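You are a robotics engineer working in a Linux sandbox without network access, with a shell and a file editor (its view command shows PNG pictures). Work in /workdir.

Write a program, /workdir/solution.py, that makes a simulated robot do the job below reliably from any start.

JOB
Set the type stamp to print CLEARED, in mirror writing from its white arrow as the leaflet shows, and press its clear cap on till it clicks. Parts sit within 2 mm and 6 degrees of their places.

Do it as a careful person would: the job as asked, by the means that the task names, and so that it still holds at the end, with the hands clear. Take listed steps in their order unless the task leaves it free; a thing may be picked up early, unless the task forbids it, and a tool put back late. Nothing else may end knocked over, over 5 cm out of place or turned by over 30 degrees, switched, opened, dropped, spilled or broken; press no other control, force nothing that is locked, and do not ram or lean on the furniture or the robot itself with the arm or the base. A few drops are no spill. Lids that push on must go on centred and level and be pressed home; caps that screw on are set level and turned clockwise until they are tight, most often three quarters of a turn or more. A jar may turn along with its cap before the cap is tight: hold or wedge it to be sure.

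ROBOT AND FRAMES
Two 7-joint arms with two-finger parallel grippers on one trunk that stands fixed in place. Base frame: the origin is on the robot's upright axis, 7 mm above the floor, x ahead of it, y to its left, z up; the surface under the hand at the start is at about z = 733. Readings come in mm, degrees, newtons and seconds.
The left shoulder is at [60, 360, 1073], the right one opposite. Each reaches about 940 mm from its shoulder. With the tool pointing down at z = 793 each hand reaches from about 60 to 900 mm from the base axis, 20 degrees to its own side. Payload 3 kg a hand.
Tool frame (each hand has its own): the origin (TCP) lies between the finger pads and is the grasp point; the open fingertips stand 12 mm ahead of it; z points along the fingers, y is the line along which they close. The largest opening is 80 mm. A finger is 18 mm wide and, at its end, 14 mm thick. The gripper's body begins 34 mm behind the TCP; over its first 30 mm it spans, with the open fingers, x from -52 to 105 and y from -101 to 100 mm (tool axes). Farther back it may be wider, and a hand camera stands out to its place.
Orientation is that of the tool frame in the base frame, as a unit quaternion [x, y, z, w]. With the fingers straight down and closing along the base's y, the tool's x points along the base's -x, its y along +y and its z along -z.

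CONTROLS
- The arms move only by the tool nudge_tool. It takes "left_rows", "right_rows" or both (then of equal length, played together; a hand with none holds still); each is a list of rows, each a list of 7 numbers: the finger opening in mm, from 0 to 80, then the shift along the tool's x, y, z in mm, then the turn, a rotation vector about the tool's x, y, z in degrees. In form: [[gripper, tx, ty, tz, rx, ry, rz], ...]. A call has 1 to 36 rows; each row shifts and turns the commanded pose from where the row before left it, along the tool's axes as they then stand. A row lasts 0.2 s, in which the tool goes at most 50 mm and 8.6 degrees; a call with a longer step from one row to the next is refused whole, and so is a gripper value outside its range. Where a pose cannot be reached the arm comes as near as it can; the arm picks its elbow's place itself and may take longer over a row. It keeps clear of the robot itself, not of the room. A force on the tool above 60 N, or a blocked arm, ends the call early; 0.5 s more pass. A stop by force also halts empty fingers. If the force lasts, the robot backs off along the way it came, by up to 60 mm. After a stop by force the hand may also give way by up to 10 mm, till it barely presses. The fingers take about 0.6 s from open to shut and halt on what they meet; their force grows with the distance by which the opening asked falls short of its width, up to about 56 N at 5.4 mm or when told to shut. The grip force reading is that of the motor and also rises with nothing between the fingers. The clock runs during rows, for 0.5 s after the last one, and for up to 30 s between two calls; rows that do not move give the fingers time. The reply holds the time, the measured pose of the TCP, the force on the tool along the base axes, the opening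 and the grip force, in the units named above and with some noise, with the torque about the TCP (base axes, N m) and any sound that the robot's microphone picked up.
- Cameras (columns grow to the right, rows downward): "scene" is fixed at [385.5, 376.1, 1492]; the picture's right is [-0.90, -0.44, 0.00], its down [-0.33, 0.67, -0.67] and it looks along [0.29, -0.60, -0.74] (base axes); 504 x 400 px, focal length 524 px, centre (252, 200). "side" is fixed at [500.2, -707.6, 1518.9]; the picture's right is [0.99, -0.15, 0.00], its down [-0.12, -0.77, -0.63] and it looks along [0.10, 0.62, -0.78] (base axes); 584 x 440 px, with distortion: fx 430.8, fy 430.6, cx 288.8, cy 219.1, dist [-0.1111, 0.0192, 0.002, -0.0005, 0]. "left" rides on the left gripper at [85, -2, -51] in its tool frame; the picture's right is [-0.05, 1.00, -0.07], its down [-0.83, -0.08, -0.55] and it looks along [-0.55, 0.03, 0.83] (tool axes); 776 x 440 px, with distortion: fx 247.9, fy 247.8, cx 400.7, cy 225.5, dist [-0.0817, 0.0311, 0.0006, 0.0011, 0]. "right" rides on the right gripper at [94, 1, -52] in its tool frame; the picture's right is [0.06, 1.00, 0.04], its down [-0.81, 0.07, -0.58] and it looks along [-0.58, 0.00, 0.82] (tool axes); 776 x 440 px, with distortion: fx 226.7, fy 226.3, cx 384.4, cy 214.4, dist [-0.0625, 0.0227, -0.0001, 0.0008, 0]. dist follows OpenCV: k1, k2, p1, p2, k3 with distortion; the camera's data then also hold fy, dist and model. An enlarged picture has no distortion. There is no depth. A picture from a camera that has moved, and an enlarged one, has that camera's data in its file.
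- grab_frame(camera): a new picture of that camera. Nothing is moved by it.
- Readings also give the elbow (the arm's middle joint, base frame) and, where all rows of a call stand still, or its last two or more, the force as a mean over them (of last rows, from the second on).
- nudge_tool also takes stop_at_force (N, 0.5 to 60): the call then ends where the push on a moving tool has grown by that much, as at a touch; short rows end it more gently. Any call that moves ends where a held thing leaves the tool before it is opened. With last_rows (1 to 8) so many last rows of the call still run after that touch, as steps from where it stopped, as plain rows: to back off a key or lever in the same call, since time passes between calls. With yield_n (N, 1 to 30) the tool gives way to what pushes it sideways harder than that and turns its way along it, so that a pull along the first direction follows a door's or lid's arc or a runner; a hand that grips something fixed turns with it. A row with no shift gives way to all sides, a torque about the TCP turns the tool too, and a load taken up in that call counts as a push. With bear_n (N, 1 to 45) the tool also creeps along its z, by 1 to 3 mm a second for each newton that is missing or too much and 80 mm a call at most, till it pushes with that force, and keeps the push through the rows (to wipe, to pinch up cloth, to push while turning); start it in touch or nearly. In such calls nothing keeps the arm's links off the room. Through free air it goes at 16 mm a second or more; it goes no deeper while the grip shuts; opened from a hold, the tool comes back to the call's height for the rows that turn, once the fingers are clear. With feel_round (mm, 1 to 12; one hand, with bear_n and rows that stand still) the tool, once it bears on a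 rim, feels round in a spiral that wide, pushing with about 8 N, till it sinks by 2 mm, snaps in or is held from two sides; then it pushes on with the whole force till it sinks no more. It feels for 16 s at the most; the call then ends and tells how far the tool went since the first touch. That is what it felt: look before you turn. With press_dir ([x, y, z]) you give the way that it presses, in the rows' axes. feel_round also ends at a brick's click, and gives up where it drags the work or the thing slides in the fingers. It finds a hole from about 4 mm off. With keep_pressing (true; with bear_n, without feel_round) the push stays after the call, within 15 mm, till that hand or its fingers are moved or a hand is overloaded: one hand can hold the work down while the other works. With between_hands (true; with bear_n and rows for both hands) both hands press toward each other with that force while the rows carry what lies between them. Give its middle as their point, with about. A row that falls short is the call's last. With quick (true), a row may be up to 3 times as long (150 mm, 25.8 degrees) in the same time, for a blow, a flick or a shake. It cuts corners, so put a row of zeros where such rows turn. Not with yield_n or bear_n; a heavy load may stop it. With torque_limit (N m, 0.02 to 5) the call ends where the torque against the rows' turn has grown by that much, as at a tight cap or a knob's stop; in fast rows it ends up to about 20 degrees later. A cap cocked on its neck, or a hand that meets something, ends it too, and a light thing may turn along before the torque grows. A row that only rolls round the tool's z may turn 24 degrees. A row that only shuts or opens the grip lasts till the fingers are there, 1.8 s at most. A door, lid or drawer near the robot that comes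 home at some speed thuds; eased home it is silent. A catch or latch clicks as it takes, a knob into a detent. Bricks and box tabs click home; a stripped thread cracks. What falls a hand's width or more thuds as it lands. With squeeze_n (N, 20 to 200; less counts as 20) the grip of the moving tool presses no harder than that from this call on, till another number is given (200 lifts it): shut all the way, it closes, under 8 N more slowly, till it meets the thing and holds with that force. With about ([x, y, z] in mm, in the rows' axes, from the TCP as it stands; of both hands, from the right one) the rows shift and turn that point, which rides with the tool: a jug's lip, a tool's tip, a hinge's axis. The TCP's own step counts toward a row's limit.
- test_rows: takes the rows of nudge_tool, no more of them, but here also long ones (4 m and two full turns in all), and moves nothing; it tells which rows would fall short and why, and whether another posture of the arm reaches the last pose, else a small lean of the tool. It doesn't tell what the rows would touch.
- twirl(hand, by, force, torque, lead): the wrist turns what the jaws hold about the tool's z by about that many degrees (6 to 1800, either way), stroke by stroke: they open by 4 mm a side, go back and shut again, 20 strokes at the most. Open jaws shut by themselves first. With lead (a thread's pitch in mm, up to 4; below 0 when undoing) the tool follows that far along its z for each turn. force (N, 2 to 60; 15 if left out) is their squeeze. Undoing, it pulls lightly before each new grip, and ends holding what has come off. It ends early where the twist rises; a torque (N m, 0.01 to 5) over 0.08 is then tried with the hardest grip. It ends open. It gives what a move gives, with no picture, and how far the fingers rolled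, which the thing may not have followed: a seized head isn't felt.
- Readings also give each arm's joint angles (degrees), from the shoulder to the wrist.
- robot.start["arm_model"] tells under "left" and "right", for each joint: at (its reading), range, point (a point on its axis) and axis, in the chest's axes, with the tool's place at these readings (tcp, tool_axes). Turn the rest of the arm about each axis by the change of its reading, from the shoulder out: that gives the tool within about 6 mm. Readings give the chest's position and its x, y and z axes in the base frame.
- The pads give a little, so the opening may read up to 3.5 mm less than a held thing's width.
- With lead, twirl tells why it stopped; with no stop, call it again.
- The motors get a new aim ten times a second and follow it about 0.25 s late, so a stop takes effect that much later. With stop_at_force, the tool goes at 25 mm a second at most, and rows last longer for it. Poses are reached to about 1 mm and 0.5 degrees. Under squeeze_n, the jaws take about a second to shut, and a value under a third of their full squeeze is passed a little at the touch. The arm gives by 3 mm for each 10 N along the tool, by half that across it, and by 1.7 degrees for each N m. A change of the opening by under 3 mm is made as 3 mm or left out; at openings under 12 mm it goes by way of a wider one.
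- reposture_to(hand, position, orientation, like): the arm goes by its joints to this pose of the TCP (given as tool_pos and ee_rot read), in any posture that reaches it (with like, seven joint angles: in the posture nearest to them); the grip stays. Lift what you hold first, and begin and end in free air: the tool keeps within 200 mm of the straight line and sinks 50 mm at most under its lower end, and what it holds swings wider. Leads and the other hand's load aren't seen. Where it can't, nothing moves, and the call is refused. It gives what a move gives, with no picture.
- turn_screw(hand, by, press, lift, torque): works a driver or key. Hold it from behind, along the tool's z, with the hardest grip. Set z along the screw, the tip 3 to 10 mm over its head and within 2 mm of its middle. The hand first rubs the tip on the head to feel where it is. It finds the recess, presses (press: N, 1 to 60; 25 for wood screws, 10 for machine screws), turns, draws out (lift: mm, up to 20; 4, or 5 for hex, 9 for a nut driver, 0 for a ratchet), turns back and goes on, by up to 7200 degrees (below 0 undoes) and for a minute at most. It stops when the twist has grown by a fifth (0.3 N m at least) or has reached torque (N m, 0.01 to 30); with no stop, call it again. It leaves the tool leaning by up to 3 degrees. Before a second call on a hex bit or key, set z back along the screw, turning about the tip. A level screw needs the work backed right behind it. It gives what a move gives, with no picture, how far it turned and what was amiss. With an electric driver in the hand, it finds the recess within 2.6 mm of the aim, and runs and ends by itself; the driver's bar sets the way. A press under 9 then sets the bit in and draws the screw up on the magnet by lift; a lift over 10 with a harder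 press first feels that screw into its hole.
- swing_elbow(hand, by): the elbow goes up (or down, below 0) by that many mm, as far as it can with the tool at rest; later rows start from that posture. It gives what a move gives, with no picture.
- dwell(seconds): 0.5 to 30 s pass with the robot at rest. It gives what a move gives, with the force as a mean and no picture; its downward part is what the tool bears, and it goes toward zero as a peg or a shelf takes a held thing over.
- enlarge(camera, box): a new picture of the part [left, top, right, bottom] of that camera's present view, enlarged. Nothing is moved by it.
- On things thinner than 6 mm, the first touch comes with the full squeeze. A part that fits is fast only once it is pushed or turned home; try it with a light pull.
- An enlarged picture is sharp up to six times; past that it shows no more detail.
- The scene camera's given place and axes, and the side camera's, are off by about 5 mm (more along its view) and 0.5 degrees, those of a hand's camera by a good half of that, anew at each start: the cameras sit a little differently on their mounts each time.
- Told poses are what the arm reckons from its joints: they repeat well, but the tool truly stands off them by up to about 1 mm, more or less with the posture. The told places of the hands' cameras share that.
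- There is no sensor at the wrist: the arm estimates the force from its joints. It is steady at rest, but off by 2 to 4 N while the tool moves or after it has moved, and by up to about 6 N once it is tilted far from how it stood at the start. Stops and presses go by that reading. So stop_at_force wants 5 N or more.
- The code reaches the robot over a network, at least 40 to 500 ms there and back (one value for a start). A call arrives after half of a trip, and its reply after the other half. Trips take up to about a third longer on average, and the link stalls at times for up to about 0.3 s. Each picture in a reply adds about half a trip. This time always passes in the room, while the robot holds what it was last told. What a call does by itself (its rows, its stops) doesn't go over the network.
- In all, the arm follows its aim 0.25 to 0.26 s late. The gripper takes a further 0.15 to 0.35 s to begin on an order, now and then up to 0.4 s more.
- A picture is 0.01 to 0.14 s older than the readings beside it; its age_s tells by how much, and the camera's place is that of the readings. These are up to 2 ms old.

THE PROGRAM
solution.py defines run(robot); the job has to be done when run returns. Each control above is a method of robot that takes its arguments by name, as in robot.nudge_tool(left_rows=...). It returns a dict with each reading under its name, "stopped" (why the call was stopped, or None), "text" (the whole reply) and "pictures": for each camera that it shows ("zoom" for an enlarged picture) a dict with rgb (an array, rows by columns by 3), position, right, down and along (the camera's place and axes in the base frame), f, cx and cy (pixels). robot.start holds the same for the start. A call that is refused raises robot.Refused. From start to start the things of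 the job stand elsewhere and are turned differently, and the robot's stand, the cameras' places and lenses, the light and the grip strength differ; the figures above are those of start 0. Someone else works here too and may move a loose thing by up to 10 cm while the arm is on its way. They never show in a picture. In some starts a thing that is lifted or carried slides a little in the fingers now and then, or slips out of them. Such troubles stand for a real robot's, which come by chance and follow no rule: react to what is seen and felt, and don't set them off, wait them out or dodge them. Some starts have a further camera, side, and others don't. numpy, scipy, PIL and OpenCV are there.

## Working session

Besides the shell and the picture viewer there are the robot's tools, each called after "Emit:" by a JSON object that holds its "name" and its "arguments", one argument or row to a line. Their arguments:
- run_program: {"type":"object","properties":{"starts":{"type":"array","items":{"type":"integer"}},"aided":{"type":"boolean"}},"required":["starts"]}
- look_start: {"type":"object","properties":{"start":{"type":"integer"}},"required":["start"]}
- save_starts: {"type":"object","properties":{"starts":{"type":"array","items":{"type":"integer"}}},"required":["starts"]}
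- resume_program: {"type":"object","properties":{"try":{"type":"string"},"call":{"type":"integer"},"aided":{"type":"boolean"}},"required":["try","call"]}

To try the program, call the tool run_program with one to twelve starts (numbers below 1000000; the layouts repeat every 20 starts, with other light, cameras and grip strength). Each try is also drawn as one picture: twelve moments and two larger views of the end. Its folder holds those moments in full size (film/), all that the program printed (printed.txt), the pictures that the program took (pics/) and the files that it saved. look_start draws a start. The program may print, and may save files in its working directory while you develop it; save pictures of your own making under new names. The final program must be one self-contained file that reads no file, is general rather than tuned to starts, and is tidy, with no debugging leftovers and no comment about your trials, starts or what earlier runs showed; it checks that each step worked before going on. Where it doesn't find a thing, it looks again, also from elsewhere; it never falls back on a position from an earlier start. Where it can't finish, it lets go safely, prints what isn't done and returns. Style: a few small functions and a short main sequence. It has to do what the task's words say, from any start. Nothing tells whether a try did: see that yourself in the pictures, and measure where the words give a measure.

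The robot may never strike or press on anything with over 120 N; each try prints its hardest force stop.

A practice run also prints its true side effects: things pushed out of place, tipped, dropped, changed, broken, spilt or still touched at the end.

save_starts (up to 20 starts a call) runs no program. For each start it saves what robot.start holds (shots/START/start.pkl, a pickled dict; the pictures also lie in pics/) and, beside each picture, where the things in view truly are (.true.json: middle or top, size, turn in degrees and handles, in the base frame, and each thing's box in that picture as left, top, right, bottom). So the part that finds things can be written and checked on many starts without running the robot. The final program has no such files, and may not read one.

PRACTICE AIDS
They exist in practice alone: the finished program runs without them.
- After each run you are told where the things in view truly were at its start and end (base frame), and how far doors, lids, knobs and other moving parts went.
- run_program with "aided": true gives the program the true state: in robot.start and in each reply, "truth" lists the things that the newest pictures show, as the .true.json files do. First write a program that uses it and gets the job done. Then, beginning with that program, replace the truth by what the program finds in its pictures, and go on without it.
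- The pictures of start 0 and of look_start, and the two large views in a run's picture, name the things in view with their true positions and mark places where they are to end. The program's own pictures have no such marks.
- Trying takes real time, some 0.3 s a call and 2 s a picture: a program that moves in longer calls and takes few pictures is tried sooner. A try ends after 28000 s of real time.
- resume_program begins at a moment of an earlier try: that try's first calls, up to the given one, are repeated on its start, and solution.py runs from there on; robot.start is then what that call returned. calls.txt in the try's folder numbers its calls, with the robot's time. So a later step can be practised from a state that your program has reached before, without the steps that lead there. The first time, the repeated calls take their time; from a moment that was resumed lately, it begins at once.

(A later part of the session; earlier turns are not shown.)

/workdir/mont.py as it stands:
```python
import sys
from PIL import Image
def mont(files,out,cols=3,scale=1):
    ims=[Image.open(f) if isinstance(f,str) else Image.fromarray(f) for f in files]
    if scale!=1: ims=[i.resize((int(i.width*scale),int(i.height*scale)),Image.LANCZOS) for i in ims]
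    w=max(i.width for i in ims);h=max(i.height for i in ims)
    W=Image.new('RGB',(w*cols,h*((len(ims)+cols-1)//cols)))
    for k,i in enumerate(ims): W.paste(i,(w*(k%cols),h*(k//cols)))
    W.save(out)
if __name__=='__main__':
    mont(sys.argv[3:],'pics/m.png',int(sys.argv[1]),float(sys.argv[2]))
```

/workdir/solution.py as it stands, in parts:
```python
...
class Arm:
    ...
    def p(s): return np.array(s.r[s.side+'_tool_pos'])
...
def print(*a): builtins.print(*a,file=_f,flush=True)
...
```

```bash
cd /workdir; D=$(ls -d runs/* | tail -1); cat $D/out.txt | grep -v '^to '| cut -c1-330 | sed "s/\[\"left joints allow[^]]*\]//; s/\[\"right joints allow a turn about the tool's z of\"\]//; s/: \[\[1.0.*\]\]//"; python3 mont.py 3 0.7 $(ls $D/pics/*.png | grep -v 000_ | sed -n '7,13p;17,18p')
```

```text
jaws 9.2 [657.0, 158.0, 768.9] [0.316, 0.949, 0.001, 0.002] F [1.5, -0.8, 1.9] T [0.07, 0.13, 0.07] op 16.6 31.9 None None
--- off 0.5 -0.5
feel 32.3 [  0.5  -2.9 -12.7] [ 0.2 -0.3 -1. ] F [4.1, 0.0, 8.9] op 16.6 32.2 None []
   >> [641.9  14.8 784.9]  ['left_mean force', 'right_mean force', "left joints allow a turn about the tool's z of", 'the left tool went since the first touch']
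[([612.0, -24.0, 755.0], 52.0, 0), ([642.0, 15.0, 772.0], -128.0, 0)]
--- off 2.2 -0.5
feel 37.4 [ -1.3  -1.  -13.3] [-0.2  0.2  0.9] F [1.1, -1.7, 2.1] op 16.6 32.6 stopped in row 4 (left hand): it sank and bears again, or is held from two sides; the commanded pose is now the measured one []
   >> [639.   15.4 784.3] stopped in row 4 (left hand): it sank and bears again, or is held from two sides; the commanded pose is now the measured one ['left_mean force', 'right_mean force', "left joints allow a turn about the tool's z of", 'the left tool went since the first touch', 'stopped in row 4 (left hand)']
[([610.0, -24.0, 755.0], 54.0, 0), ([639.0, 15.0, 772.0], -126.0, 0)]
--- off -1.2 -0.5
feel 47.8 [ -3.4  -1.6 -13.3] [-0.1  0.1 -0. ] F [0.3, -0.7, 2.8] op 16.6 32.6 stopped in row 4 (left hand): it sank and bears again, or is held from two sides; the commanded pose is now the measured one []
   >> [639.   17.5 784.3] stopped in row 4 (left hand): it sank and bears again, or is held from two sides; the commanded pose is now the measured one ['left_mean force', 'right_mean force', "left joints allow a turn about the tool's z of", 'the left tool went since the first touch', 'stopped in row 4 (left hand)']
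[([610.0, -23.0, 755.0], 54.0, 0), ([639.0, 17.0, 772.0], -127.0, 0)]
--- off 0.5 1.2
feel 58.7 [ -2.1   2.4 -13.5] [-0.2 -0.1  0.1] F [1.6, -0.8, 2.4] op 16.6 32.2 stopped in row 4 (left hand): it sank and bears again, or is held from two sides; the commanded pose is now the measured one []
   >> [640.6  19.1 784.1] stopped in row 4 (left hand): it sank and bears again, or is held from two sides; the commanded pose is now the measured one ['left_mean force', 'right_mean force', "left joints allow a turn about the tool's z of", 'the left tool went since the first touch', 'stopped in row 4 (left hand)']
[([611.0, -21.0, 755.0], 54.0, 0), ([641.0, 19.0, 772.0], -127.0, 0)]
--- off 2 -2
feel 67.0 [  0.7   3.5 -13.8] [-0.1 -0.3 -0. ] F [1.2, -0.6, 1.3] op 16.6 32.3 stopped in row 4 (left hand): it sank and bears again, or is held from two sides; the commanded pose is now the measured one []
   >> [640.   20.9 783.8] stopped in row 4 (left hand): it sank and bears again, or is held from two sides; the commanded pose is now the measured one ['left_mean force', 'right_mean force', "left joints allow a turn about the tool's z of", 'the left tool went since the first touch', 'stopped in row 4 (left hand)']
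[([611.0, -19.0, 755.0], 54.0, 0), ([640.0, 21.0, 772.0], -127.0, 0)]
feel 77.5 [ -1.1   4.1 -14.2] [ 0.1 -0.2 -0. ] F [0.2, -1.1, 1.5] op 16.6 33.0 stopped in row 4 (left hand): it sank and bears again, or is held from two sides; the commanded pose is now the measured one []
   >> [640.3  21.8 783.4] stopped in row 4 (left hand): it sank and bears again, or is held from two sides; the commanded pose is now the measured one ['left_mean force', 'right_mean force', "left joints allow a turn about the tool's z of", 'the left tool went since the first touch', 'stopped in row 4 (left hand)']
jaws 78.6 [640.3, 21.8, 783.4] [-0.446, 0.895, 0.0, 0.002] F [0.5, -1.3, 0.5] T [0.08, 0.07, -0.05] op 26.6 0.1 None None
[([611.0, -18.0, 755.0], 54.0, 0), ([640.0, 22.0, 772.0], -127.0, 0)]
jaws 92.5 [616.1, -181.2, 768.3] [-0.688, 0.725, 0.001, 0.0] F [0.0, -0.3, -0.6] T [-0.09, -0.12, 0.11] op 27.8 27.2 None None
[([611.0, -18.0, 755.0], 54.0, 0), ([616.0, -181.0, 758.0], 87.0, 0)]
[([611.0, -18.0, 755.0], 54.0, 0), ([628.0, -178.0, 763.0], 77.0, 7)]
[([611.0, -18.0, 755.0], 54.0, 0), ([628.0, -178.0, 763.0], 77.0, 7)]
[([611.0, -18.0, 755.0], 54.0, 0), ([628.0, -178.0, 763.0], 77.0, 7)]
   >> [613.1 -21.7 781.1] stopped in row 19 (right hand): the force on the tool changed by as much as was asked; the commanded pose now lies on the row's line, as far along as the tool got ["right joints allow a turn about the tool's z of", 'stopped in row 19 (right hand)']
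[([612.0, -18.0, 755.0], 54.0, 0), ([628.0, -178.0, 763.0], 77.0, 7)]
feel 118.7 [ 3.2 -0.3  0. ] [ 0.4 -0.2 -1.2] F [0.2, 1.6, 8.1] op 0.0 0.1 None []
   >> [616.3 -22.  781.1]  ['left_mean force', 'right_mean force', "right joints allow a turn about the tool's z of", 'the right tool went since the first touch']
[([610.0, -10.0, 755.0], 56.0, 0), ([628.0, -178.0, 763.0], 77.0, 7)]
jaws 120.3 [616.1, -22.3, 781.0] [-0.439, 0.898, 0.001, 0.0] F [0.4, -0.4, 0.3] T [0.0, 0.0, 0.05] op 50.3 0.0 None None
jaws 124.1 [615.6, -23.5, 801.8] [-0.447, 0.895, 0.001, 0.0] F [0.3, -0.8, 1.2] T [0.11, -0.03, 0.02] op 0.0 23.8 None None
[([610.0, -10.0, 755.0], 56.0, 0), ([628.0, -178.0, 763.0], 77.0, 7)]
   >> [616.4 -23.3 781. ] stopped in row 14 (right hand): the force on the tool changed by as much as was asked; the commanded pose now lies on the row's line, as far along as the tool got ["right joints allow a turn about the tool's z of", 'stopped in row 14 (right hand)']
bear 130.1 [0.  0.1 0. ] [ 0.1 -0.2  0.1] F [-4.4, -1.8, 16.0] op 0.0 23.8 None []
   >> [616.4 -23.2 781. ]  ['left_mean force', 'right_mean force', "right joints allow a turn about the tool's z of"]
[([610.0, -10.0, 755.0], 56.0, 0), ([628.0, -178.0, 763.0], 77.0, 7)]
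bear 132.8 [ 0.8  0.5 -0.1] [ 0.1 -0.2  0.1] F [-6.5, -3.3, 24.5] op 0.0 24.0 None []
   >> [617.2 -22.8 780.9]  ['left_mean force', 'right_mean force', "right joints allow a turn about the tool's z of"]
[([611.0, -9.0, 755.0], 56.0, 0), ([628.0, -178.0, 763.0], 77.0, 7)]
bear 135.4 [ 1.5  1.2 -0.1] [ 0.2 -0.4 -0. ] F [-6.5, -4.1, 33.2] op 0.0 24.1 None []
   >> [617.9 -22.1 780.9]  ['left_mean force', 'right_mean force', "right joints allow a turn about the tool's z of"]
[([612.0, -9.0, 755.0], 56.0, 0), ([628.0, -178.0, 763.0], 77.0, 7)]
bear 138.1 [ 2.6  1.8 -0.3] [ 0.3 -0.6 -0. ] F [-9.2, -5.3, 44.5] op 0.0 24.1 None []
   >> [619.  -21.5 780.7]  ['left_mean force', 'right_mean force', "right joints allow a turn about the tool's z of"]
[([613.0, -8.0, 755.0], 56.0, 0), ([628.0, -178.0, 763.0], 77.0, 7)]
[([612.0, -8.0, 755.0], 56.0, 0), ([628.0, -178.0, 763.0], 77.0, 7)]
```

View /workdir/pics/m.png

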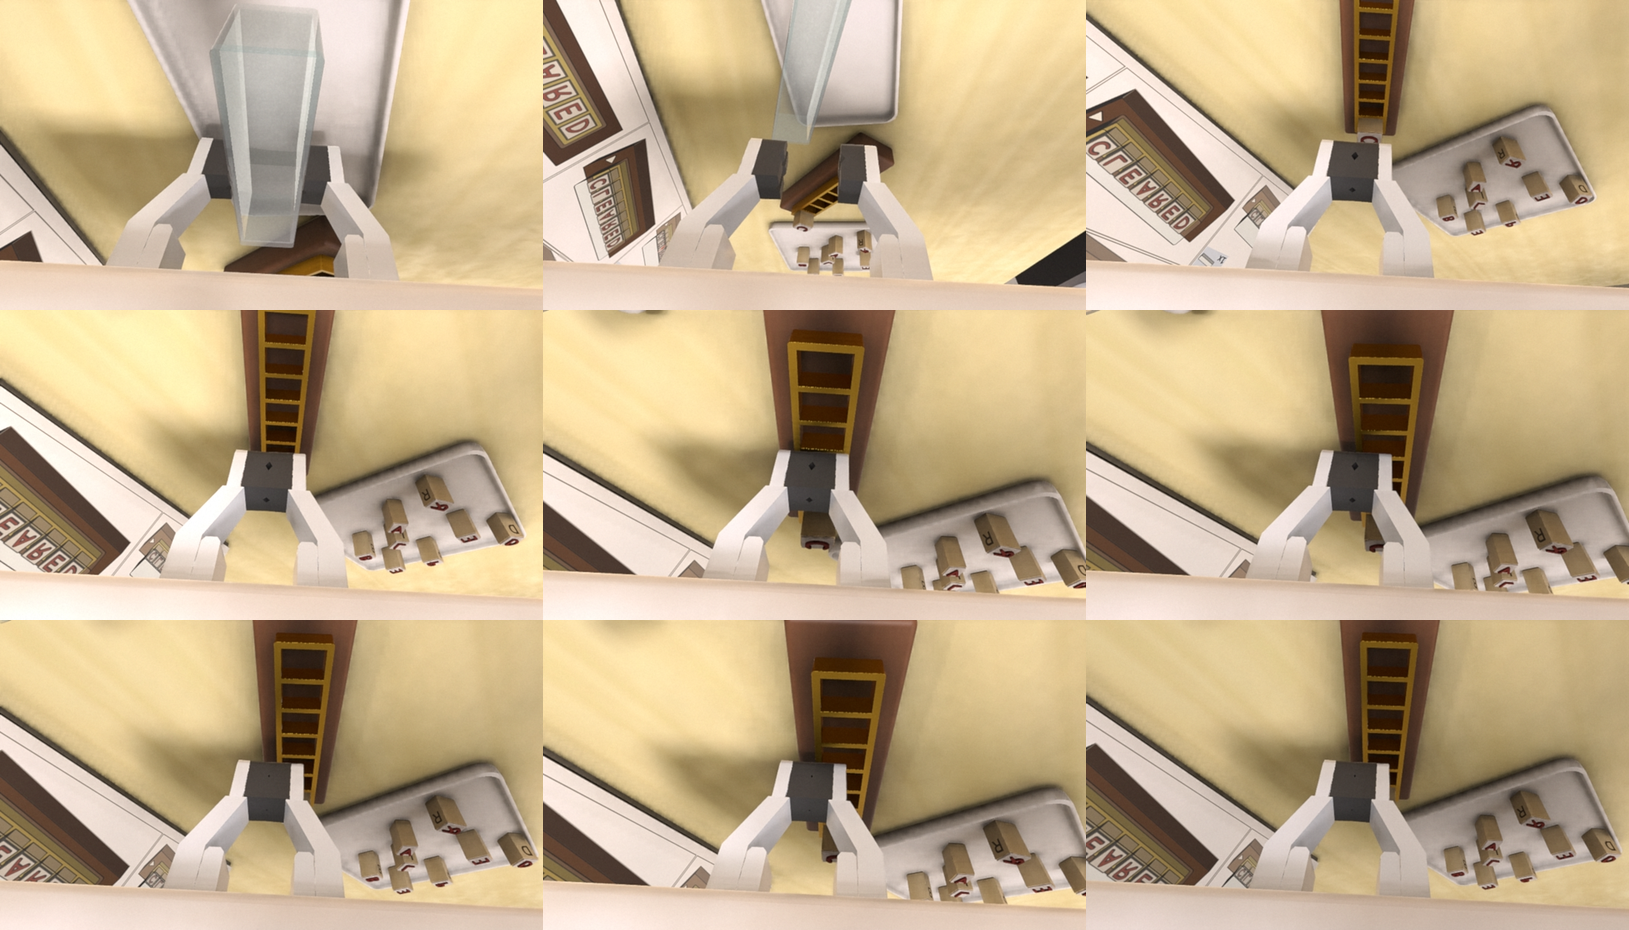

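```bash
cd /workdir
mkdir -p src; cat > src/a_core.py <<'E'
"""Sets the type stamp to CLEARED and presses its cap on.

Poses are 4 x 4 matrices in the base frame; lengths are in mm and angles in degrees.
A part's frame sits in the middle of its top face. Part sizes are nominal: they are
multiplied by the kit's scale, which is measured on the holder.
"""
import cv2
import numpy as np
from scipy import ndimage
from scipy.optimize import least_squares
from scipy.spatial.transform import Rotation

REACH = 778.0
UP = np.array([0.0, 0.0, 1.0])


class Setback(Exception):
    """A step did not work out; the scene has to be looked at afresh."""


# ---------------------------------------------------------------- geometry

def shift(x=0.0, y=0.0, z=0.0):
    pose = np.eye(4)
    pose[:3, 3] = x, y, z
    return pose


def turn(x=0.0, y=0.0, z=0.0):
    pose = np.eye(4)
    pose[:3, :3] = cv2.Rodrigues(np.radians([x, y, z], dtype=float))[0]
    return pose


DOWN = turn(x=180)
inv, norm = np.linalg.inv, np.linalg.norm


def nudged(pose, step):
    return pose @ shift(*step[:3]) @ turn(*step[3:6])


def place(pose):
    return pose[:3, 3]


def apply(pose, points):
    return np.asarray(points, float) @ pose[:3, :3].T + place(pose)


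def rotvec(pose):
    return Rotation.from_matrix(pose[:3, :3]).as_rotvec(degrees=True)


def bearing(vector):
    return np.degrees(np.arctan2(vector[1], vector[0]))


def wrap(angle):
    return (angle + 180) % 360 - 180


def yaw_of(pose):
    """The turn about the vertical that is left when a pose's lean is taken out."""
    return bearing([pose[0, 0] + pose[1, 1], pose[1, 0] - pose[0, 1]])


def level(point, yaw):
    return shift(*point) @ turn(z=yaw)


def grid(length, width, step):
    x, y = (np.arange(-(n // 2), n // 2 + 1) * step for n in (int(length / step), int(width / step)))
    return np.stack([*np.meshgrid(x, y), np.zeros((len(y), len(x)))], -1)


# ---------------------------------------------------------------- cameras and arms

class View:
    """An undistorted picture, with its camera corrected by a calibration."""

    def __init__(self, picture, tool, correction):
        self.rgb = picture["rgb"].astype(np.float32)
        self.f, self.centre = picture["f"], np.array([picture["cx"], picture["cy"]]) - 0.5
        self.told = np.eye(4)
        self.told[:3] = np.transpose([picture[k] for k in ("right", "down", "along", "position")])
        self.tool = tool
        self.correct(correction)

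    def correct(self, correction):
        self.camera = nudged(self.told, correction)
        self.eye, self.inverse = place(self.camera), inv(self.camera)

    def project(self, points):
        local = apply(self.inverse, points)
        return self.centre + self.f * local[..., :2] / np.maximum(local[..., 2:], 1.0)

    def hit(self, pixel, height):
        ray = self.camera[:3, :3] @ np.append((pixel - self.centre) / self.f, 1)
        return self.eye + ray * (height - self.eye[2]) / min(ray[2], -1e-3)

    def sample(self, image, points, outside=0.0):
        return read_pixels(image, self.project(points), outside)


def read_pixels(image, pixels, outside=0.0):
    flat = pixels.reshape(-1, pixels.shape[-2], 2).astype(np.float32)
    values = cv2.remap(image, flat, None, cv2.INTER_LINEAR, borderValue=(outside,) * 3)
    return values.reshape(pixels.shape[:-1] + image.shape[2:])


class Arm:
    def __init__(self, robot, name):
        self.robot, self.name, self.reading = robot, name, robot.start
        self.side = 1 if name == "left" else -1
        self.shoulder = np.array(robot.start["arm_model"][name]["point"][0][:2])
        self.aim, self.jaws = self.tool, 80.0
        self.correction = np.zeros(6)
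        self.lens = View(robot.start["pictures"][name], self.tool, self.correction)

    @property
    def tool(self):
        pose = shift(*self.reading[self.name + "_tool_pos"])
        pose[:3, :3] = Rotation.from_quat(self.reading[self.name + "_ee_rot"]).as_matrix()
        return pose

    @property
    def opening(self):
        return self.reading[self.name + "_opening"]

    def wrist(self, pose):
        """About the last joint's angle at a pose, and the yaw unwound to go with it."""
        straight = 180 + bearing(place(pose)[:2] - self.shoulder)
        angle = wrap(self.side * (yaw_of(pose @ DOWN) - straight) + 45) - 45
        return angle, straight + self.side * angle

    def play(self, poses, **options):
        """Leads the tool through poses, one row each; tells whether it was stopped."""
        for first in range(0, len(poses), 36):
            rows = []
            for pose in poses[first:first + 36]:
                step = inv(self.aim) @ pose
                rows.append([float(v) for v in (self.jaws, *place(step), *rotvec(step))])
                self.aim = pose
            self.reading = self.robot.nudge_tool(**{self.name + "_rows": rows}, **options)
            lag = inv(self.tool) @ self.aim
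            if self.reading["stopped"] or norm(place(lag)) > 1.5 or norm(rotvec(lag)) > 1:
                self.aim = self.tool
            if self.reading["stopped"]:
                return True
        return False

    def path(self, start, goal, stride):
        """Poses on a straight line, turning the way round that the wrist allows."""
        yaws = [self.wrist(pose)[1] for pose in (start, goal)]
        ends = np.array([[*place(pose), yaw, *rotvec(turn(z=-yaw) @ pose @ DOWN)]
                         for pose, yaw in zip((start, goal), yaws)])
        way = ends[1] - ends[0]
        count = int(max(norm(way[:3]) / stride, (abs(way[3]) + norm(way[4:])) / 8.4)) + 1
        return [level(q[:3], q[3]) @ turn(*q[4:]) @ DOWN for q in np.linspace(*ends, count + 1)[1:]]

    def go(self, *goals, stride=35.0, **options):
        poses = [self.aim]
        for goal in goals:
            poses += self.path(poses[-1], goal, stride)
        return self.play(poses[1:] + poses[-1:], **options)

    def set_jaws(self, opening, **options):
        self.jaws = opening
        self.play([self.aim], **options)

    def park(self):
        rest = level([380, 430 * self.side, 1020], 180) @ DOWN
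        if norm(place(rest) - place(self.aim)) > 20:
            self.go(shift(z=max(0, 900 - self.aim[2, 3])) @ self.aim, rest, stride=45)

    def look(self, points, most=6.0):
        """A picture from the hand's camera, enlarged on the given points."""
        pixels = self.lens.project(apply(self.lens.tool @ inv(self.tool), points)).reshape(-1, 2)
        full = np.array(self.lens.rgb.shape[1::-1], float)
        low, high = np.clip(pixels.min(0), 0, full), np.clip(pixels.max(0), 0, full)
        size = full * max(1 / most, *((high - low) / full))
        corner = np.clip((low + high - size) / 2, 0, full - size)
        reply = self.robot.enlarge(camera=self.name, box=[float(v) for v in (*corner, *(corner + size))])
        return View(reply["pictures"]["zoom"], self.tool, self.correction)


def around(pose, length, width, depth=0.0):
    """The corners of a box that hangs from a pose."""
    return apply(pose, [[x * length / 2, y * width / 2, -z * depth]
                        for x in (-1, 1) for y in (-1, 1) for z in (0, 1)])
E
cat > dev.py <<'E'

import pickle as _pk, builtins as _b, traceback as _tb, sys as _sys, time as _time
np.set_printoptions(precision=2,suppress=True,linewidth=200)
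_f=open('out.txt','w')
def log(*a): _b.print(*a,file=_f,flush=True)
class Proxy:
    def __init__(s,r): s.r=r;s.start=r.start;s.Refused=r.Refused;s.calls=[];s.tag='';s.truth=r.start.get('truth')
    def __getattr__(s,n):
        def f(**k):
            r=getattr(s.r,n)(**k)
            st='>'.join(x.name for x in _tb.extract_stack()[:-1] if x.filename==f.__code__.co_filename)
            s.calls.append((n,k,r,s.tag or st))
            if 'truth' in r: s.truth=r['truth']
            if r.get('stopped') and 'changed by as much' not in r['stopped']: log('  STOP',len(s.calls),st,r['stopped'])
            ex={a:b for a,b in r.items() if a not in s.start and not any(w in a for w in('allow','stopped','mean','times'))}
            if ex and n!='enlarge': log('  EXTRA',len(s.calls),ex)
            return r
        return f
    def dump(s):
        for n,k,r,t in s.calls:
            r['pictures']={c:{a:b for a,b in p.items() if a!='rgb'} for c,p in r.get('pictures',{}).items()}
        _pk.dump((s.start,s.calls),open('log.pkl','wb'))
_run=run
def run(robot):
    global PROXY
    PROXY=Proxy(robot)
    try: _run(PROXY)
    except Exception:
        log(_tb.format_exc());raise
    finally: PROXY.dump()
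E
cat > e6.py <<'E'
def run(robot):
    L,R=Arm(robot,'left'),Arm(robot,'right')
    def th(n): return [t for t in robot.truth if t['name']==n]
    def P(t): return level([*t['centre'][:2],t['foot_top_z'][1]],t['yaw'])
    def look(A,pts,tag): robot.tag=tag;v=A.look(pts);robot.tag='';return v
    def clamp(A,p,r=750):
        d=place(p)[:2]-A.shoulder;n=norm(d)
        return shift(*(-d/n*max(0,n-r)))@p
    def okw(A,p): return -195<A.wrist(p)[0]<105 and norm(place(p)[:2]-A.shoulder)<778
    T0=robot.start['truth'];h=th('stamp holder')[0];H=P(h);z0=h['foot_top_z'][0];s=h['size'][0]/152
    tray=th('type tray')[0];cap=th('stamp cap')[0]
    def brief(n): return [(t['centre'],t['yaw'],t['tilt']) for t in th(n)]
    for A,B in((R,L),(L,R)):
        B.park()
        A.go(level([600,170*A.side,1050],180)@DOWN)
        look(A,around(shift(680,170*A.side,750),440,600),'over')
        for yaw,dz,ah,tilt in ((180,110,60,0),(130,80,20,0),(230,80,20,0),(180,100,90,20),(180,70,0,-15)):
            A.go(clamp(A,level(place(H)+[0,0,dz],yaw)@shift(-ah)@DOWN@turn(y=tilt),750-5*max(tilt,0)))
            look(A,around(H,170,60),'holder')
        A.go(level([450,200*A.side,z0+50],180)@DOWN);look(A,around(A.tool,30,125),'finger')
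        if A is R:
            C=P(cap)
            for yaw,dz,ah in ((180,130,60),(140,90,20),(220,90,20)):
                A.go(shift(z=30)@A.aim,clamp(A,level(place(C)+[0,0,dz],yaw)@shift(-ah)@DOWN))
                look(A,around(level(place(C),0),200,240,30),'cap')
            cap=(th('stamp cap')+[cap])[0];C=P(cap)
            G=min([C@turn(z=f)@DOWN for f in(0,180) if okw(A,C@turn(z=f)@DOWN)],key=lambda g:g[0,0],default=None)
            if G is None: continue
            A.jaws=50;A.go(shift(z=60)@G);look(A,around(C,160,60,30),'capA');log('cap',cap['centre'],cap['yaw'],brief('stamp cap'))
            if th('stamp cap') and norm(place(P(th('stamp cap')[0]))-place(C))<3:
                A.go(shift(z=-3)@G,stop_at_force=8);A.set_jaws(0,squeeze_n=40);look(A,around(C,160,60,30),'capgrip');log(' grip',A.opening,brief('stamp cap'))
                A.go(shift(z=45)@G,stride=15);look(A,around(shift(z=48)@C,160,60,30),'caplift');log(' lift',A.opening,place(A.tool),brief('stamp cap'))
                if A.opening>20 and not A.reading['stopped']:
                    A.go(shift(z=-6)@G,stop_at_force=6)
                A.set_jaws(50);A.go(shift(z=60)@G);look(A,around(C,160,60,30),'capA');log(' after',brief('stamp cap'))
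            A.jaws=80
    A=L
    A.go(shift(z=80)@A.aim,clamp(A,level([*tray['centre'][:2],z0+150],180)@shift(-20)@DOWN));look(A,around(level([*tray['centre'][:2],z0+28],0),220,220),'tray')
    k=0
    for l in 'clard':
        n=f'letter {l} block';b=(th(n)+[t for t in T0 if t['name']==n])[0];B=P(b)
        oth=[np.array(t['centre']) for t in T0 if t['name'].startswith('letter') and t['name']!=n]
        def clear(g): return min(norm(apply(g,[0,y,0])[:2]-o[:2]) for o in oth for y in(-19,19))
        G=min([g for g in(B@turn(z=f)@DOWN for f in(0,90,180,270)) if okw(A,g) and clear(g)>22],key=lambda g:g[0,0]-.8*abs(g[:3,0]@B[:3,0]),default=None)
        if G is None: continue
        A.jaws=24*s;A.go(shift(z=70)@G);look(A,around(B,70,70,24),'A'+l);a=brief(n)
        A.go(shift(z=18)@G);look(A,around(B,40,40,24),'B'+l);log(l,b['centre'],b['yaw'],a,brief(n))
        if not th(n) or norm(place(P(th(n)[0]))-place(B))>3: A.go(shift(z=70)@G);continue
        A.go(shift(z=1)@G,stop_at_force=8);A.set_jaws(0,squeeze_n=40);look(A,around(A.tool@DOWN,30,30,24),'G'+l);log(' grip',A.opening,place(A.tool),brief(n))
        D=level([tray['centre'][0]-150,tray['centre'][1]-110+55*k,z0+24*s+1],180)@DOWN;k+=1
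        st=A.go(shift(z=40)@G,shift(z=44)@D,shift(z=8)@D,stride=20)
        look(A,around(A.tool@DOWN,30,30,24),'H'+l);log(' carried',A.opening,place(A.tool),brief(n))
        if not st: A.go(shift(z=-4)@D,stop_at_force=6)
        A.set_jaws(26);A.go(shift(z=70)@A.aim)
        if st:
            look(A,around(shift(*place(A.tool)[:2],z0+20),160,160),'drop'+l);log(' dropped',brief(n))
E
cat src/a_core.py e6.py dev.py > solution.py
```

```text
(no output)
```

Emit:
{"name": "run_program", "arguments": {
  "starts": [0,1,2,3,4,5,6,7,8,9,10,11],
  "aided": true
}}

```text
start 0: the program ran to its end; ended at 126 s after 90 calls; force stops 0; side effects: none; picture: runs/008_start0/film.png
truly, at the start (base frame, mm): stamp holder middle [625.0, -169.0, 747.0], turned -52.0 degrees; letter c block middle [577.0, 9.0, 749.0], turned 25.0 degrees; letter l block middle [628.0, 7.0, 749.0], turned -6.0 degrees; letter e block middle [631.0, 64.0, 749.0], turned -95.0 degrees; letter a block middle [658.0, 0.0, 749.0], turned -22.0 degrees; letter r block middle [597.0, 35.0, 749.0], turned 57.0 degrees; letter e block middle [702.0, 97.0, 749.0], turned 8.0 degrees; letter d block middle [599.0, 87.0, 749.0], turned 178.0 degrees; stamp cap middle [571.0, -408.0, 751.0], turned -72.0 degrees; cap tray middle [595.0, -407.0, 738.0], turned -68.0 degrees; type stamp leaflet middle [828.0, -319.0, 866.0], turned -96.0 degrees; letter p block middle [648.0, 89.0, 749.0], turned -102.0 degrees; type tray middle [636.0, 43.0, 739.0], turned -105.0 degrees; letter b block middle [683.0, 30.0, 749.0], turned -108.0 degrees
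truly, at the end (base frame, mm): stamp holder middle [625.0, -169.0, 747.0], turned -52.0 degrees; letter c block middle [486.0, -67.0, 745.0], turned 0.0 degrees; letter l block middle [486.0, -13.0, 745.0], turned 0.0 degrees; letter e block middle [631.0, 64.0, 749.0], turned -95.0 degrees; letter a block middle [658.0, 0.0, 749.0], turned -22.0 degrees; letter r block middle [488.0, 42.0, 745.0], turned 0.0 degrees; letter e block middle [702.0, 97.0, 749.0], turned 8.0 degrees; letter d block middle [612.0, -4.0, 749.0], turned 179.0 degrees; stamp cap middle [572.0, -408.0, 751.0], turned -72.0 degrees; letter p block middle [648.0, 89.0, 749.0], turned -102.0 degrees; type tray middle [636.0, 43.0, 739.0], turned -105.0 degrees; letter b block middle [683.0, 30.0, 749.0], turned -108.0 degrees; cap tray middle [595.0, -407.0, 738.0], turned -68.0 degrees

start 1: the program ran to its end; ended at 131 s after 109 calls; force stops 0; side effects: none; picture: runs/008_start1/film.png
truly, at the start (base frame, mm): stamp holder middle [612.0, -21.0, 755.0], turned 53.0 degrees; letter c block middle [657.0, 158.0, 756.0], turned 143.0 degrees; letter l block middle [615.0, 184.0, 756.0], turned -43.0 degrees; letter e block middle [557.0, 198.0, 756.0], turned 99.0 degrees; letter a block middle [604.0, 149.0, 756.0], turned 143.0 degrees; letter r block middle [564.0, 127.0, 756.0], turned 38.0 degrees; letter e block middle [640.0, 246.0, 756.0], turned 99.0 degrees; letter d block middle [525.0, 223.0, 756.0], turned -39.0 degrees; stamp cap middle [616.0, -181.0, 758.0], turned 87.0 degrees; cap tray middle [609.0, -191.0, 746.0], turned -83.0 degrees; letter p block middle [599.0, 242.0, 756.0], turned -82.0 degrees; type stamp leaflet middle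 [868.0, -70.0, 873.0], turned -99.0 degrees; type tray middle [603.0, 192.0, 746.0], turned -85.0 degrees; letter b block middle [654.0, 196.0, 756.0], turned -88.0 degrees
truly, at the end (base frame, mm): stamp holder middle [612.0, -21.0, 755.0], turned 53.0 degrees; letter c block middle [453.0, 81.0, 753.0], turned 180.0 degrees; letter l block middle [453.0, 136.0, 753.0], turned -90.0 degrees; letter e block middle [557.0, 198.0, 756.0], turned 99.0 degrees; letter a block middle [454.0, 193.0, 753.0], turned 90.0 degrees; letter r block middle [454.0, 248.0, 753.0], turned 0.0 degrees; letter e block middle [640.0, 246.0, 756.0], turned 99.0 degrees; letter d block middle [453.0, 302.0, 753.0], turned 0.0 degrees; stamp cap middle [617.0, -180.0, 758.0], turned 87.0 degrees; letter p block middle [599.0, 242.0, 756.0], turned -82.0 degrees; type tray middle [603.0, 192.0, 746.0], turned -85.0 degrees; letter b block middle [654.0, 196.0, 756.0], turned -88.0 degrees; cap tray middle [609.0, -191.0, 746.0], turned -83.0 degrees

start 2: the program ran to its end; ended at 147 s after 90 calls; force stops 0; side effects: none; picture: runs/008_start2/film.png
truly, at the start (base frame, mm): stamp holder middle [717.0, -43.0, 755.0], turned 19.0 degrees; letter c block middle [632.0, 167.0, 756.0], turned 122.0 degrees; letter l block middle [712.0, 156.0, 756.0], turned -110.0 degrees; letter e block middle [716.0, 256.0, 756.0], turned 36.0 degrees; letter a block middle [625.0, 244.0, 756.0], turned -166.0 degrees; letter r block middle [676.0, 158.0, 756.0], turned -89.0 degrees; letter e block middle [614.0, 210.0, 756.0], turned 152.0 degrees; letter d block middle [651.0, 197.0, 756.0], turned -58.0 degrees; stamp cap middle [752.0, -234.0, 759.0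], turned -99.0 degrees; letter p block middle [671.0, 234.0, 756.0], turned -86.0 degrees; letter b block middle [717.0, 190.0, 756.0], turned -92.0 degrees; type tray middle [672.0, 189.0, 746.0], turned -89.0 degrees; cap tray middle [755.0, -225.0, 746.0], turned -87.0 degrees; type stamp leaflet middle [940.0, 113.0, 873.0], turned -85.0 degrees
truly, at the end (base frame, mm): stamp holder middle [717.0, -43.0, 755.0], turned 19.0 degrees; letter c block middle [523.0, 79.0, 752.0], turned 90.0 degrees; letter l block middle [712.0, 156.0, 756.0], turned -110.0 degrees; letter e block middle [716.0, 256.0, 756.0], turned 36.0 degrees; letter a block middle [522.0, 134.0, 752.0], turned -180.0 degrees; letter r block middle [621.0, 139.0, 756.0], turned -89.0 degrees; letter e block middle [614.0, 210.0, 756.0], turned 152.0 degrees; letter d block middle [521.0, 190.0, 752.0], turned -90.0 degrees; stamp cap middle [753.0, -235.0, 759.0], turned -99.0 degrees; letter p block middle [671.0, 234.0, 756.0], turned -86.0 degrees; type tray middle [672.0, 189.0, 746.0], turned -89.0 degrees; letter b block middle [717.0, 190.0, 756.0], turned -92.0 degrees; type stamp leaflet middle [940.0, 113.0, 873.0], turned -85.0 degrees

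start 3: the program ran to its end; ended at 134 s after 109 calls; force stops 0; side effects: none; picture: runs/008_start3/film.png
truly, at the start (base frame, mm): stamp holder middle [690.0, -55.0, 760.0], turned 157.0 degrees; letter c block middle [718.0, 180.0, 762.0], turned -176.0 degrees; letter l block middle [743.0, 119.0, 762.0], turned 69.0 degrees; letter e block middle [736.0, 221.0, 762.0], turned -34.0 degrees; letter a block middle [781.0, 81.0, 762.0], turned -45.0 degrees; letter r block middle [739.0, 152.0, 762.0], turned 105.0 degrees; letter e block middle [806.0, 190.0, 762.0], turned -35.0 degrees; letter d block middle [701.0, 131.0, 762.0], turned 38.0 degrees; stamp cap middle [634.0, -317.0, 764.0], turned 83.0 degrees; letter p block middle [764.0, 197.0, 762.0], turned -111.0 degrees; type tray middle [745.0, 155.0, 752.0], turned -114.0 degrees; letter b block middle [787.0, 137.0, 762.0], turned -117.0 degrees; type stamp leaflet middle [941.0, 30.0, 879.0], turned -103.0 degrees; cap tray middle [645.0, -309.0, 751.0], turned -88.0 degrees
truly, at the end (base frame, mm): stamp holder middle [690.0, -55.0, 760.0], turned 157.0 degrees; letter c block middle [595.0, 45.0, 758.0], turned -90.0 degrees; letter l block middle [595.0, 101.0, 758.0], turned 0.0 degrees; letter e block middle [736.0, 221.0, 762.0], turned -34.0 degrees; letter a block middle [595.0, 155.0, 758.0], turned 0.0 degrees; letter r block middle [596.0, 211.0, 758.0], turned 180.0 degrees; letter e block middle [806.0, 190.0, 762.0], turned -35.0 degrees; letter d block middle [594.0, 266.0, 758.0], turned 1.0 degrees; stamp cap middle [634.0, -317.0, 764.0], turned 83.0 degrees; letter p block middle [764.0, 197.0, 762.0], turned -111.0 degrees; type tray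 middle [745.0, 155.0, 752.0], turned -114.0 degrees; letter b block middle [787.0, 137.0, 762.0], turned -117.0 degrees; cap tray middle [645.0, -309.0, 751.0], turned -88.0 degrees; type stamp leaflet middle [941.0, 30.0, 879.0], turned -103.0 degrees

start 4: the program ran to its end; ended at 136 s after 97 calls; force stops 0; side effects: none; picture: runs/008_start4/film.png
truly, at the start (base frame, mm): stamp holder middle [750.0, 66.0, 756.0], turned 79.0 degrees; letter c block middle [666.0, 265.0, 758.0], turned 60.0 degrees; letter l block middle [704.0, 254.0, 758.0], turned 80.0 degrees; letter e block middle [664.0, 216.0, 758.0], turned -127.0 degrees; letter a block middle [620.0, 212.0, 758.0], turned -61.0 degrees; letter r block middle [663.0, 305.0, 758.0], turned 148.0 degrees; letter e block middle [608.0, 275.0, 758.0], turned -171.0 degrees; letter d block middle [629.0, 244.0, 758.0], turned 162.0 degrees; stamp cap middle [772.0, -176.0, 760.0], turned 100.0 degrees; letter p block middle [627.0, 305.0, 758.0], turned -56.0 degrees; letter b block middle [690.0, 290.0, 758.0], turned -62.0 degrees; type tray middle [651.0, 266.0, 747.0], turned -59.0 degrees; cap tray middle [771.0, -166.0, 746.0], turned -73.0 degrees
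truly, at the end (base frame, mm): stamp holder middle [750.0, 66.0, 756.0], turned 79.0 degrees; letter c block middle [666.0, 265.0, 758.0], turned 60.0 degrees; letter l block middle [501.0, 156.0, 754.0], turned 90.0 degrees; letter e block middle [664.0, 216.0, 758.0], turned -127.0 degrees; letter a block middle [501.0, 211.0, 754.0], turned 0.0 degrees; letter r block middle [502.0, 266.0, 754.0], turned 180.0 degrees; letter e block middle [608.0, 275.0, 758.0], turned -171.0 degrees; letter d block middle [501.0, 320.0, 754.0], turned 90.0 degrees; stamp cap middle [773.0, -176.0, 760.0], turned 100.0 degrees; letter p block middle [627.0, 305.0, 758.0], turned -56.0 degrees; type tray middle [651.0, 266.0, 747.0], turned -59.0 degrees; letter b block middle [690.0, 290.0, 758.0], turned -62.0 degrees; type stamp leaflet middle [914.0, 186.0, 874.0], turned -68.0 degrees

start 5: the program ran to its end; ended at 193 s after 109 calls; force stops 0; side effects: none; picture: runs/008_start5/film.png
truly, at the start (base frame, mm): stamp holder middle [681.0, -110.0, 748.0], turned 165.0 degrees; letter c block middle [638.0, 122.0, 749.0], turned 146.0 degrees; letter l block middle [757.0, 127.0, 749.0], turned -131.0 degrees; letter e block middle [677.0, 136.0, 749.0], turned 80.0 degrees; letter a block middle [698.0, 47.0, 749.0], turned -161.0 degrees; letter r block middle [633.0, 90.0, 749.0], turned 74.0 degrees; letter e block middle [739.0, 32.0, 749.0], turned -16.0 degrees; letter d block middle [691.0, 88.0, 749.0], turned 28.0 degrees; stamp cap middle [700.0, -319.0, 751.0], turned -130.0 degrees; letter p block middle [714.0, 148.0, 749.0], turned -102.0 degrees; type tray middle [703.0, 104.0, 738.0], turned -105.0 degrees; letter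 b block middle [747.0, 92.0, 749.0], turned -108.0 degrees; cap tray middle [685.0, -323.0, 738.0], turned -127.0 degrees; type stamp leaflet middle [931.0, -133.0, 866.0], turned -91.0 degrees
truly, at the end (base frame, mm): stamp holder middle [681.0, -110.0, 748.0], turned 165.0 degrees; letter c block middle [554.0, -7.0, 745.0], turned 90.0 degrees; letter l block middle [553.0, 49.0, 745.0], turned -180.0 degrees; letter e block middle [677.0, 136.0, 749.0], turned 80.0 degrees; letter a block middle [554.0, 104.0, 745.0], turned -180.0 degrees; letter r block middle [552.0, 158.0, 745.0], turned 0.0 degrees; letter e block middle [739.0, 32.0, 749.0], turned -16.0 degrees; letter d block middle [552.0, 214.0, 745.0], turned 0.0 degrees; stamp cap middle [700.0, -319.0, 751.0], turned -130.0 degrees; letter p block middle [714.0, 148.0, 749.0], turned -102.0 degrees; type tray middle [703.0, 104.0, 738.0], turned -105.0 degrees; letter b block middle [747.0, 92.0, 749.0], turned -108.0 degrees; cap tray middle [685.0, -323.0, 738.0], turned -127.0 degrees

start 6: the program ran to its end; ended at 147 s after 109 calls; force stops 0; side effects: none; picture: runs/008_start6/film.png
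truly, at the start (base frame, mm): stamp holder middle [628.0, -147.0, 749.0], turned -15.0 degrees; letter c block middle [568.0, 61.0, 751.0], turned -11.0 degrees; letter l block middle [642.0, 160.0, 751.0], turned -48.0 degrees; letter e block middle [630.0, 67.0, 751.0], turned 83.0 degrees; letter a block middle [535.0, 162.0, 751.0], turned 24.0 degrees; letter r block middle [532.0, 120.0, 751.0], turned 49.0 degrees; letter e block middle [527.0, 61.0, 751.0], turned 83.0 degrees; letter d block middle [606.0, 100.0, 751.0], turned -179.0 degrees; stamp cap middle [608.0, -332.0, 753.0], turned 91.0 degrees; letter p block middle [608.0, 167.0, 751.0], turned -96.0 degrees; letter b block middle [650.0, 109.0, 751.0], turned -102.0 degrees; type tray middle [599.0, 117.0, 740.0], turned -99.0 degrees; type stamp leaflet middle [828.0, -184.0, 866.0], turned -99.0 degrees; cap tray middle [593.0, -339.0, 739.0], turned -93.0 degrees
truly, at the end (base frame, mm): stamp holder middle [628.0, -147.0, 749.0], turned -15.0 degrees; letter c block middle [449.0, 7.0, 746.0], turned 0.0 degrees; letter l block middle [449.0, 62.0, 746.0], turned 0.0 degrees; letter e block middle [630.0, 67.0, 751.0], turned 83.0 degrees; letter a block middle [449.0, 117.0, 746.0], turned 0.0 degrees; letter r block middle [450.0, 172.0, 746.0], turned 0.0 degrees; letter e block middle [527.0, 61.0, 751.0], turned 83.0 degrees; letter d block middle [449.0, 227.0, 746.0], turned -180.0 degrees; stamp cap middle [608.0, -332.0, 753.0], turned 91.0 degrees; letter p block middle [608.0, 167.0, 751.0], turned -96.0 degrees; type tray middle [599.0, 117.0, 740.0], turned -99.0 degrees; letter b block middle [650.0, 109.0, 751.0], turned -102.0 degrees; cap tray middle [593.0, -339.0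, 739.0], turned -93.0 degrees

start 7: the program ran to its end; ended at 139 s after 109 calls; force stops 0; side effects: none; picture: runs/008_start7/film.png
truly, at the start (base frame, mm): stamp holder middle [683.0, -17.0, 754.0], turned 43.0 degrees; letter c block middle [586.0, 197.0, 755.0], turned -41.0 degrees; letter l block middle [566.0, 232.0, 755.0], turned 91.0 degrees; letter e block middle [633.0, 200.0, 755.0], turned 112.0 degrees; letter a block middle [644.0, 143.0, 755.0], turned -53.0 degrees; letter r block middle [700.0, 159.0, 755.0], turned 6.0 degrees; letter e block middle [579.0, 141.0, 755.0], turned 124.0 degrees; letter d block middle [666.0, 231.0, 755.0], turned -124.0 degrees; stamp cap middle [747.0, -191.0, 757.0], turned 115.0 degrees; letter p block middle [625.0, 230.0, 755.0], turned -74.0 degrees; cap tray middle [739.0, -194.0, 745.0], turned -61.0 degrees; letter b block middle [683.0, 193.0, 755.0], turned -80.0 degrees; type tray middle [636.0, 182.0, 745.0], turned -77.0 degrees
truly, at the end (base frame, mm): stamp holder middle [683.0, -17.0, 754.0], turned 43.0 degrees; letter c block middle [486.0, 71.0, 751.0], turned 0.0 degrees; letter l block middle [487.0, 127.0, 751.0], turned 90.0 degrees; letter e block middle [633.0, 200.0, 755.0], turned 112.0 degrees; letter a block middle [487.0, 182.0, 751.0], turned 0.0 degrees; letter r block middle [485.0, 237.0, 751.0], turned 90.0 degrees; letter e block middle [579.0, 141.0, 755.0], turned 124.0 degrees; letter d block middle [487.0, 292.0, 751.0], turned 180.0 degrees; stamp cap middle [754.0, -188.0, 757.0], turned 115.0 degrees; letter p block middle [625.0, 230.0, 755.0], turned -74.0 degrees; type tray middle [636.0, 182.0, 745.0], turned -77.0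 degrees; letter b block middle [683.0, 193.0, 755.0], turned -80.0 degrees

start 8: the program ran to its end; ended at 146 s after 109 calls; force stops 1, the hardest at 60 N; side effects: none; picture: runs/008_start8/film.png
truly, at the start (base frame, mm): stamp holder middle [636.0, -2.0, 752.0], turned -179.0 degrees; letter c block middle [589.0, 214.0, 754.0], turned 19.0 degrees; letter l block middle [615.0, 172.0, 754.0], turned -129.0 degrees; letter e block middle [610.0, 263.0, 754.0], turned -13.0 degrees; letter a block middle [657.0, 150.0, 754.0], turned -44.0 degrees; letter r block middle [634.0, 212.0, 754.0], turned -97.0 degrees; letter e block middle [687.0, 178.0, 754.0], turned 166.0 degrees; letter d block middle [708.0, 254.0, 754.0], turned -99.0 degrees; stamp cap middle [663.0, -137.0, 756.0], turned -89.0 degrees; cap tray middle [679.0, -141.0, 743.0], turned -80.0 degrees; letter p block middle [650.0, 255.0, 754.0], turned -77.0 degrees; type tray middle [657.0, 212.0, 744.0], turned -80.0 degrees; letter b block middle [701.0, 219.0, 754.0], turned -83.0 degrees; type stamp leaflet middle [892.0, 114.0, 870.0], turned -85.0 degrees
truly, at the end (base frame, mm): stamp holder middle [636.0, -2.0, 752.0], turned -179.0 degrees; letter c block middle [507.0, 103.0, 750.0], turned 0.0 degrees; letter l block middle [506.0, 158.0, 750.0], turned -180.0 degrees; letter e block middle [610.0, 263.0, 754.0], turned -13.0 degrees; letter a block middle [508.0, 213.0, 750.0], turned 0.0 degrees; letter r block middle [507.0, 267.0, 750.0], turned -90.0 degrees; letter e block middle [687.0, 178.0, 754.0], turned 166.0 degrees; letter d block middle [505.0, 323.0, 750.0], turned -180.0 degrees; stamp cap middle [663.0, -138.0, 756.0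], turned -89.0 degrees; letter p block middle [650.0, 255.0, 754.0], turned -77.0 degrees; type tray middle [657.0, 212.0, 744.0], turned -80.0 degrees; letter b block middle [701.0, 219.0, 754.0], turned -83.0 degrees; type stamp leaflet middle [892.0, 114.0, 870.0], turned -85.0 degrees

start 9: the program ran to its end; ended at 179 s after 109 calls; force stops 0; side effects: none; picture: runs/008_start9/film.png
truly, at the start (base frame, mm): stamp holder middle [717.0, -36.0, 747.0], turned -170.0 degrees; letter c block middle [635.0, 206.0, 748.0], turned -81.0 degrees; letter l block middle [688.0, 166.0, 748.0], turned 135.0 degrees; letter e block middle [574.0, 220.0, 748.0], turned -172.0 degrees; letter a block middle [601.0, 128.0, 748.0], turned -174.0 degrees; letter r block middle [606.0, 167.0, 748.0], turned 55.0 degrees; letter e block middle [672.0, 239.0, 748.0], turned 169.0 degrees; letter d block middle [637.0, 149.0, 748.0], turned 125.0 degrees; stamp cap middle [809.0, -237.0, 750.0], turned -46.0 degrees; letter p block middle [633.0, 242.0, 748.0], turned -73.0 degrees; letter b block middle [688.0, 209.0, 748.0], turned -79.0 degrees; type tray middle [644.0, 198.0, 737.0], turned -76.0 degrees; cap tray middle [809.0, -237.0, 737.0], turned -63.0 degrees; type stamp leaflet middle [927.0, 61.0, 865.0], turned -80.0 degrees
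truly, at the end (base frame, mm): stamp holder middle [717.0, -36.0, 747.0], turned -170.0 degrees; letter c block middle [494.0, 87.0, 744.0], turned 0.0 degrees; letter l block middle [494.0, 143.0, 744.0], turned 180.0 degrees; letter e block middle [574.0, 220.0, 748.0], turned -172.0 degrees; letter a block middle [495.0, 198.0, 744.0], turned -90.0 degrees; letter r block middle [494.0, 253.0, 744.0], turned 90.0 degrees; letter e block middle [672.0, 239.0, 748.0], turned 169.0 degrees; letter d block middle [494.0, 308.0, 744.0], turned 180.0 degrees; stamp cap middle [810.0, -237.0, 750.0], turned -46.0 degrees; letter p block middle [633.0, 242.0, 748.0], turned -73.0 degrees; type tray middle [644.0, 198.0, 737.0], turned -76.0 degrees; letter b block middle [688.0, 209.0, 748.0], turned -79.0 degrees

start 10: the program ran to its end; ended at 133 s after 109 calls; force stops 0; side effects: none; picture: runs/008_start10/film.png
truly, at the start (base frame, mm): stamp holder middle [676.0, -13.0, 754.0], turned -48.0 degrees; letter c block middle [696.0, 102.0, 756.0], turned 66.0 degrees; letter l block middle [624.0, 239.0, 756.0], turned 19.0 degrees; letter e block middle [722.0, 203.0, 756.0], turned 17.0 degrees; letter a block middle [657.0, 125.0, 756.0], turned 74.0 degrees; letter r block middle [608.0, 115.0, 756.0], turned -162.0 degrees; letter e block middle [629.0, 184.0, 756.0], turned 141.0 degrees; letter d block middle [677.0, 160.0, 756.0], turned 124.0 degrees; stamp cap middle [760.0, -162.0, 757.0], turned -38.0 degrees; cap tray middle [768.0, -172.0, 746.0], turned -62.0 degrees; letter p block middle [674.0, 221.0, 756.0], turned -91.0 degrees; type tray middle [670.0, 170.0, 746.0], turned -94.0 degrees; type stamp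 leaflet middle [934.0, -33.0, 873.0], turned -74.0 degrees; letter b block middle [721.0, 167.0, 756.0], turned -97.0 degrees
truly, at the end (base frame, mm): stamp holder middle [676.0, -13.0, 754.0], turned -48.0 degrees; letter c block middle [521.0, 59.0, 751.0], turned 0.0 degrees; letter l block middle [521.0, 115.0, 751.0], turned 0.0 degrees; letter e block middle [722.0, 203.0, 756.0], turned 17.0 degrees; letter a block middle [520.0, 170.0, 751.0], turned 0.0 degrees; letter r block middle [520.0, 225.0, 751.0], turned -180.0 degrees; letter e block middle [629.0, 184.0, 756.0], turned 141.0 degrees; letter d block middle [520.0, 280.0, 751.0], turned 180.0 degrees; stamp cap middle [760.0, -162.0, 757.0], turned -38.0 degrees; letter p block middle [674.0, 221.0, 756.0], turned -91.0 degrees; type tray middle [670.0, 170.0, 746.0], turned -94.0 degrees; letter b block middle [721.0, 167.0, 756.0], turned -97.0 degrees

start 11: the program ran to its end; ended at 169 s after 109 calls; force stops 0; side effects: none; picture: runs/008_start11/film.png
truly, at the start (base frame, mm): stamp holder middle [615.0, 21.0, 749.0], turned 165.0 degrees; letter c block middle [669.0, 161.0, 750.0], turned -65.0 degrees; letter l block middle [669.0, 245.0, 750.0], turned -141.0 degrees; letter e block middle [642.0, 147.0, 750.0], turned 30.0 degrees; letter a block middle [636.0, 185.0, 750.0], turned 177.0 degrees; letter r block middle [596.0, 209.0, 750.0], turned -31.0 degrees; letter e block middle [585.0, 127.0, 750.0], turned 164.0 degrees; letter d block middle [564.0, 228.0, 750.0], turned 158.0 degrees; stamp cap middle [564.0, -206.0, 752.0], turned 55.0 degrees; letter p block middle [631.0, 244.0, 750.0], turned -85.0 degrees; cap tray middle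 [579.0, -217.0, 739.0], turned -124.0 degrees; type tray middle [632.0, 196.0, 739.0], turned -88.0 degrees; letter b block middle [680.0, 198.0, 750.0], turned -91.0 degrees; type stamp leaflet middle [876.0, -11.0, 867.0], turned -93.0 degrees
truly, at the end (base frame, mm): stamp holder middle [615.0, 21.0, 749.0], turned 165.0 degrees; letter c block middle [482.0, 85.0, 746.0], turned -90.0 degrees; letter l block middle [481.0, 142.0, 746.0], turned -180.0 degrees; letter e block middle [642.0, 147.0, 750.0], turned 30.0 degrees; letter a block middle [483.0, 196.0, 746.0], turned 90.0 degrees; letter r block middle [483.0, 251.0, 746.0], turned 0.0 degrees; letter e block middle [606.0, 164.0, 750.0], turned 163.0 degrees; letter d block middle [483.0, 306.0, 746.0], turned 180.0 degrees; stamp cap middle [564.0, -206.0, 752.0], turned 55.0 degrees; letter p block middle [631.0, 244.0, 750.0], turned -85.0 degrees; type tray middle [632.0, 196.0, 739.0], turned -88.0 degrees; letter b block middle [680.0, 198.0, 750.0], turned -91.0 degrees; cap tray middle [579.0, -217.0, 739.0], turned -124.0 degrees
```

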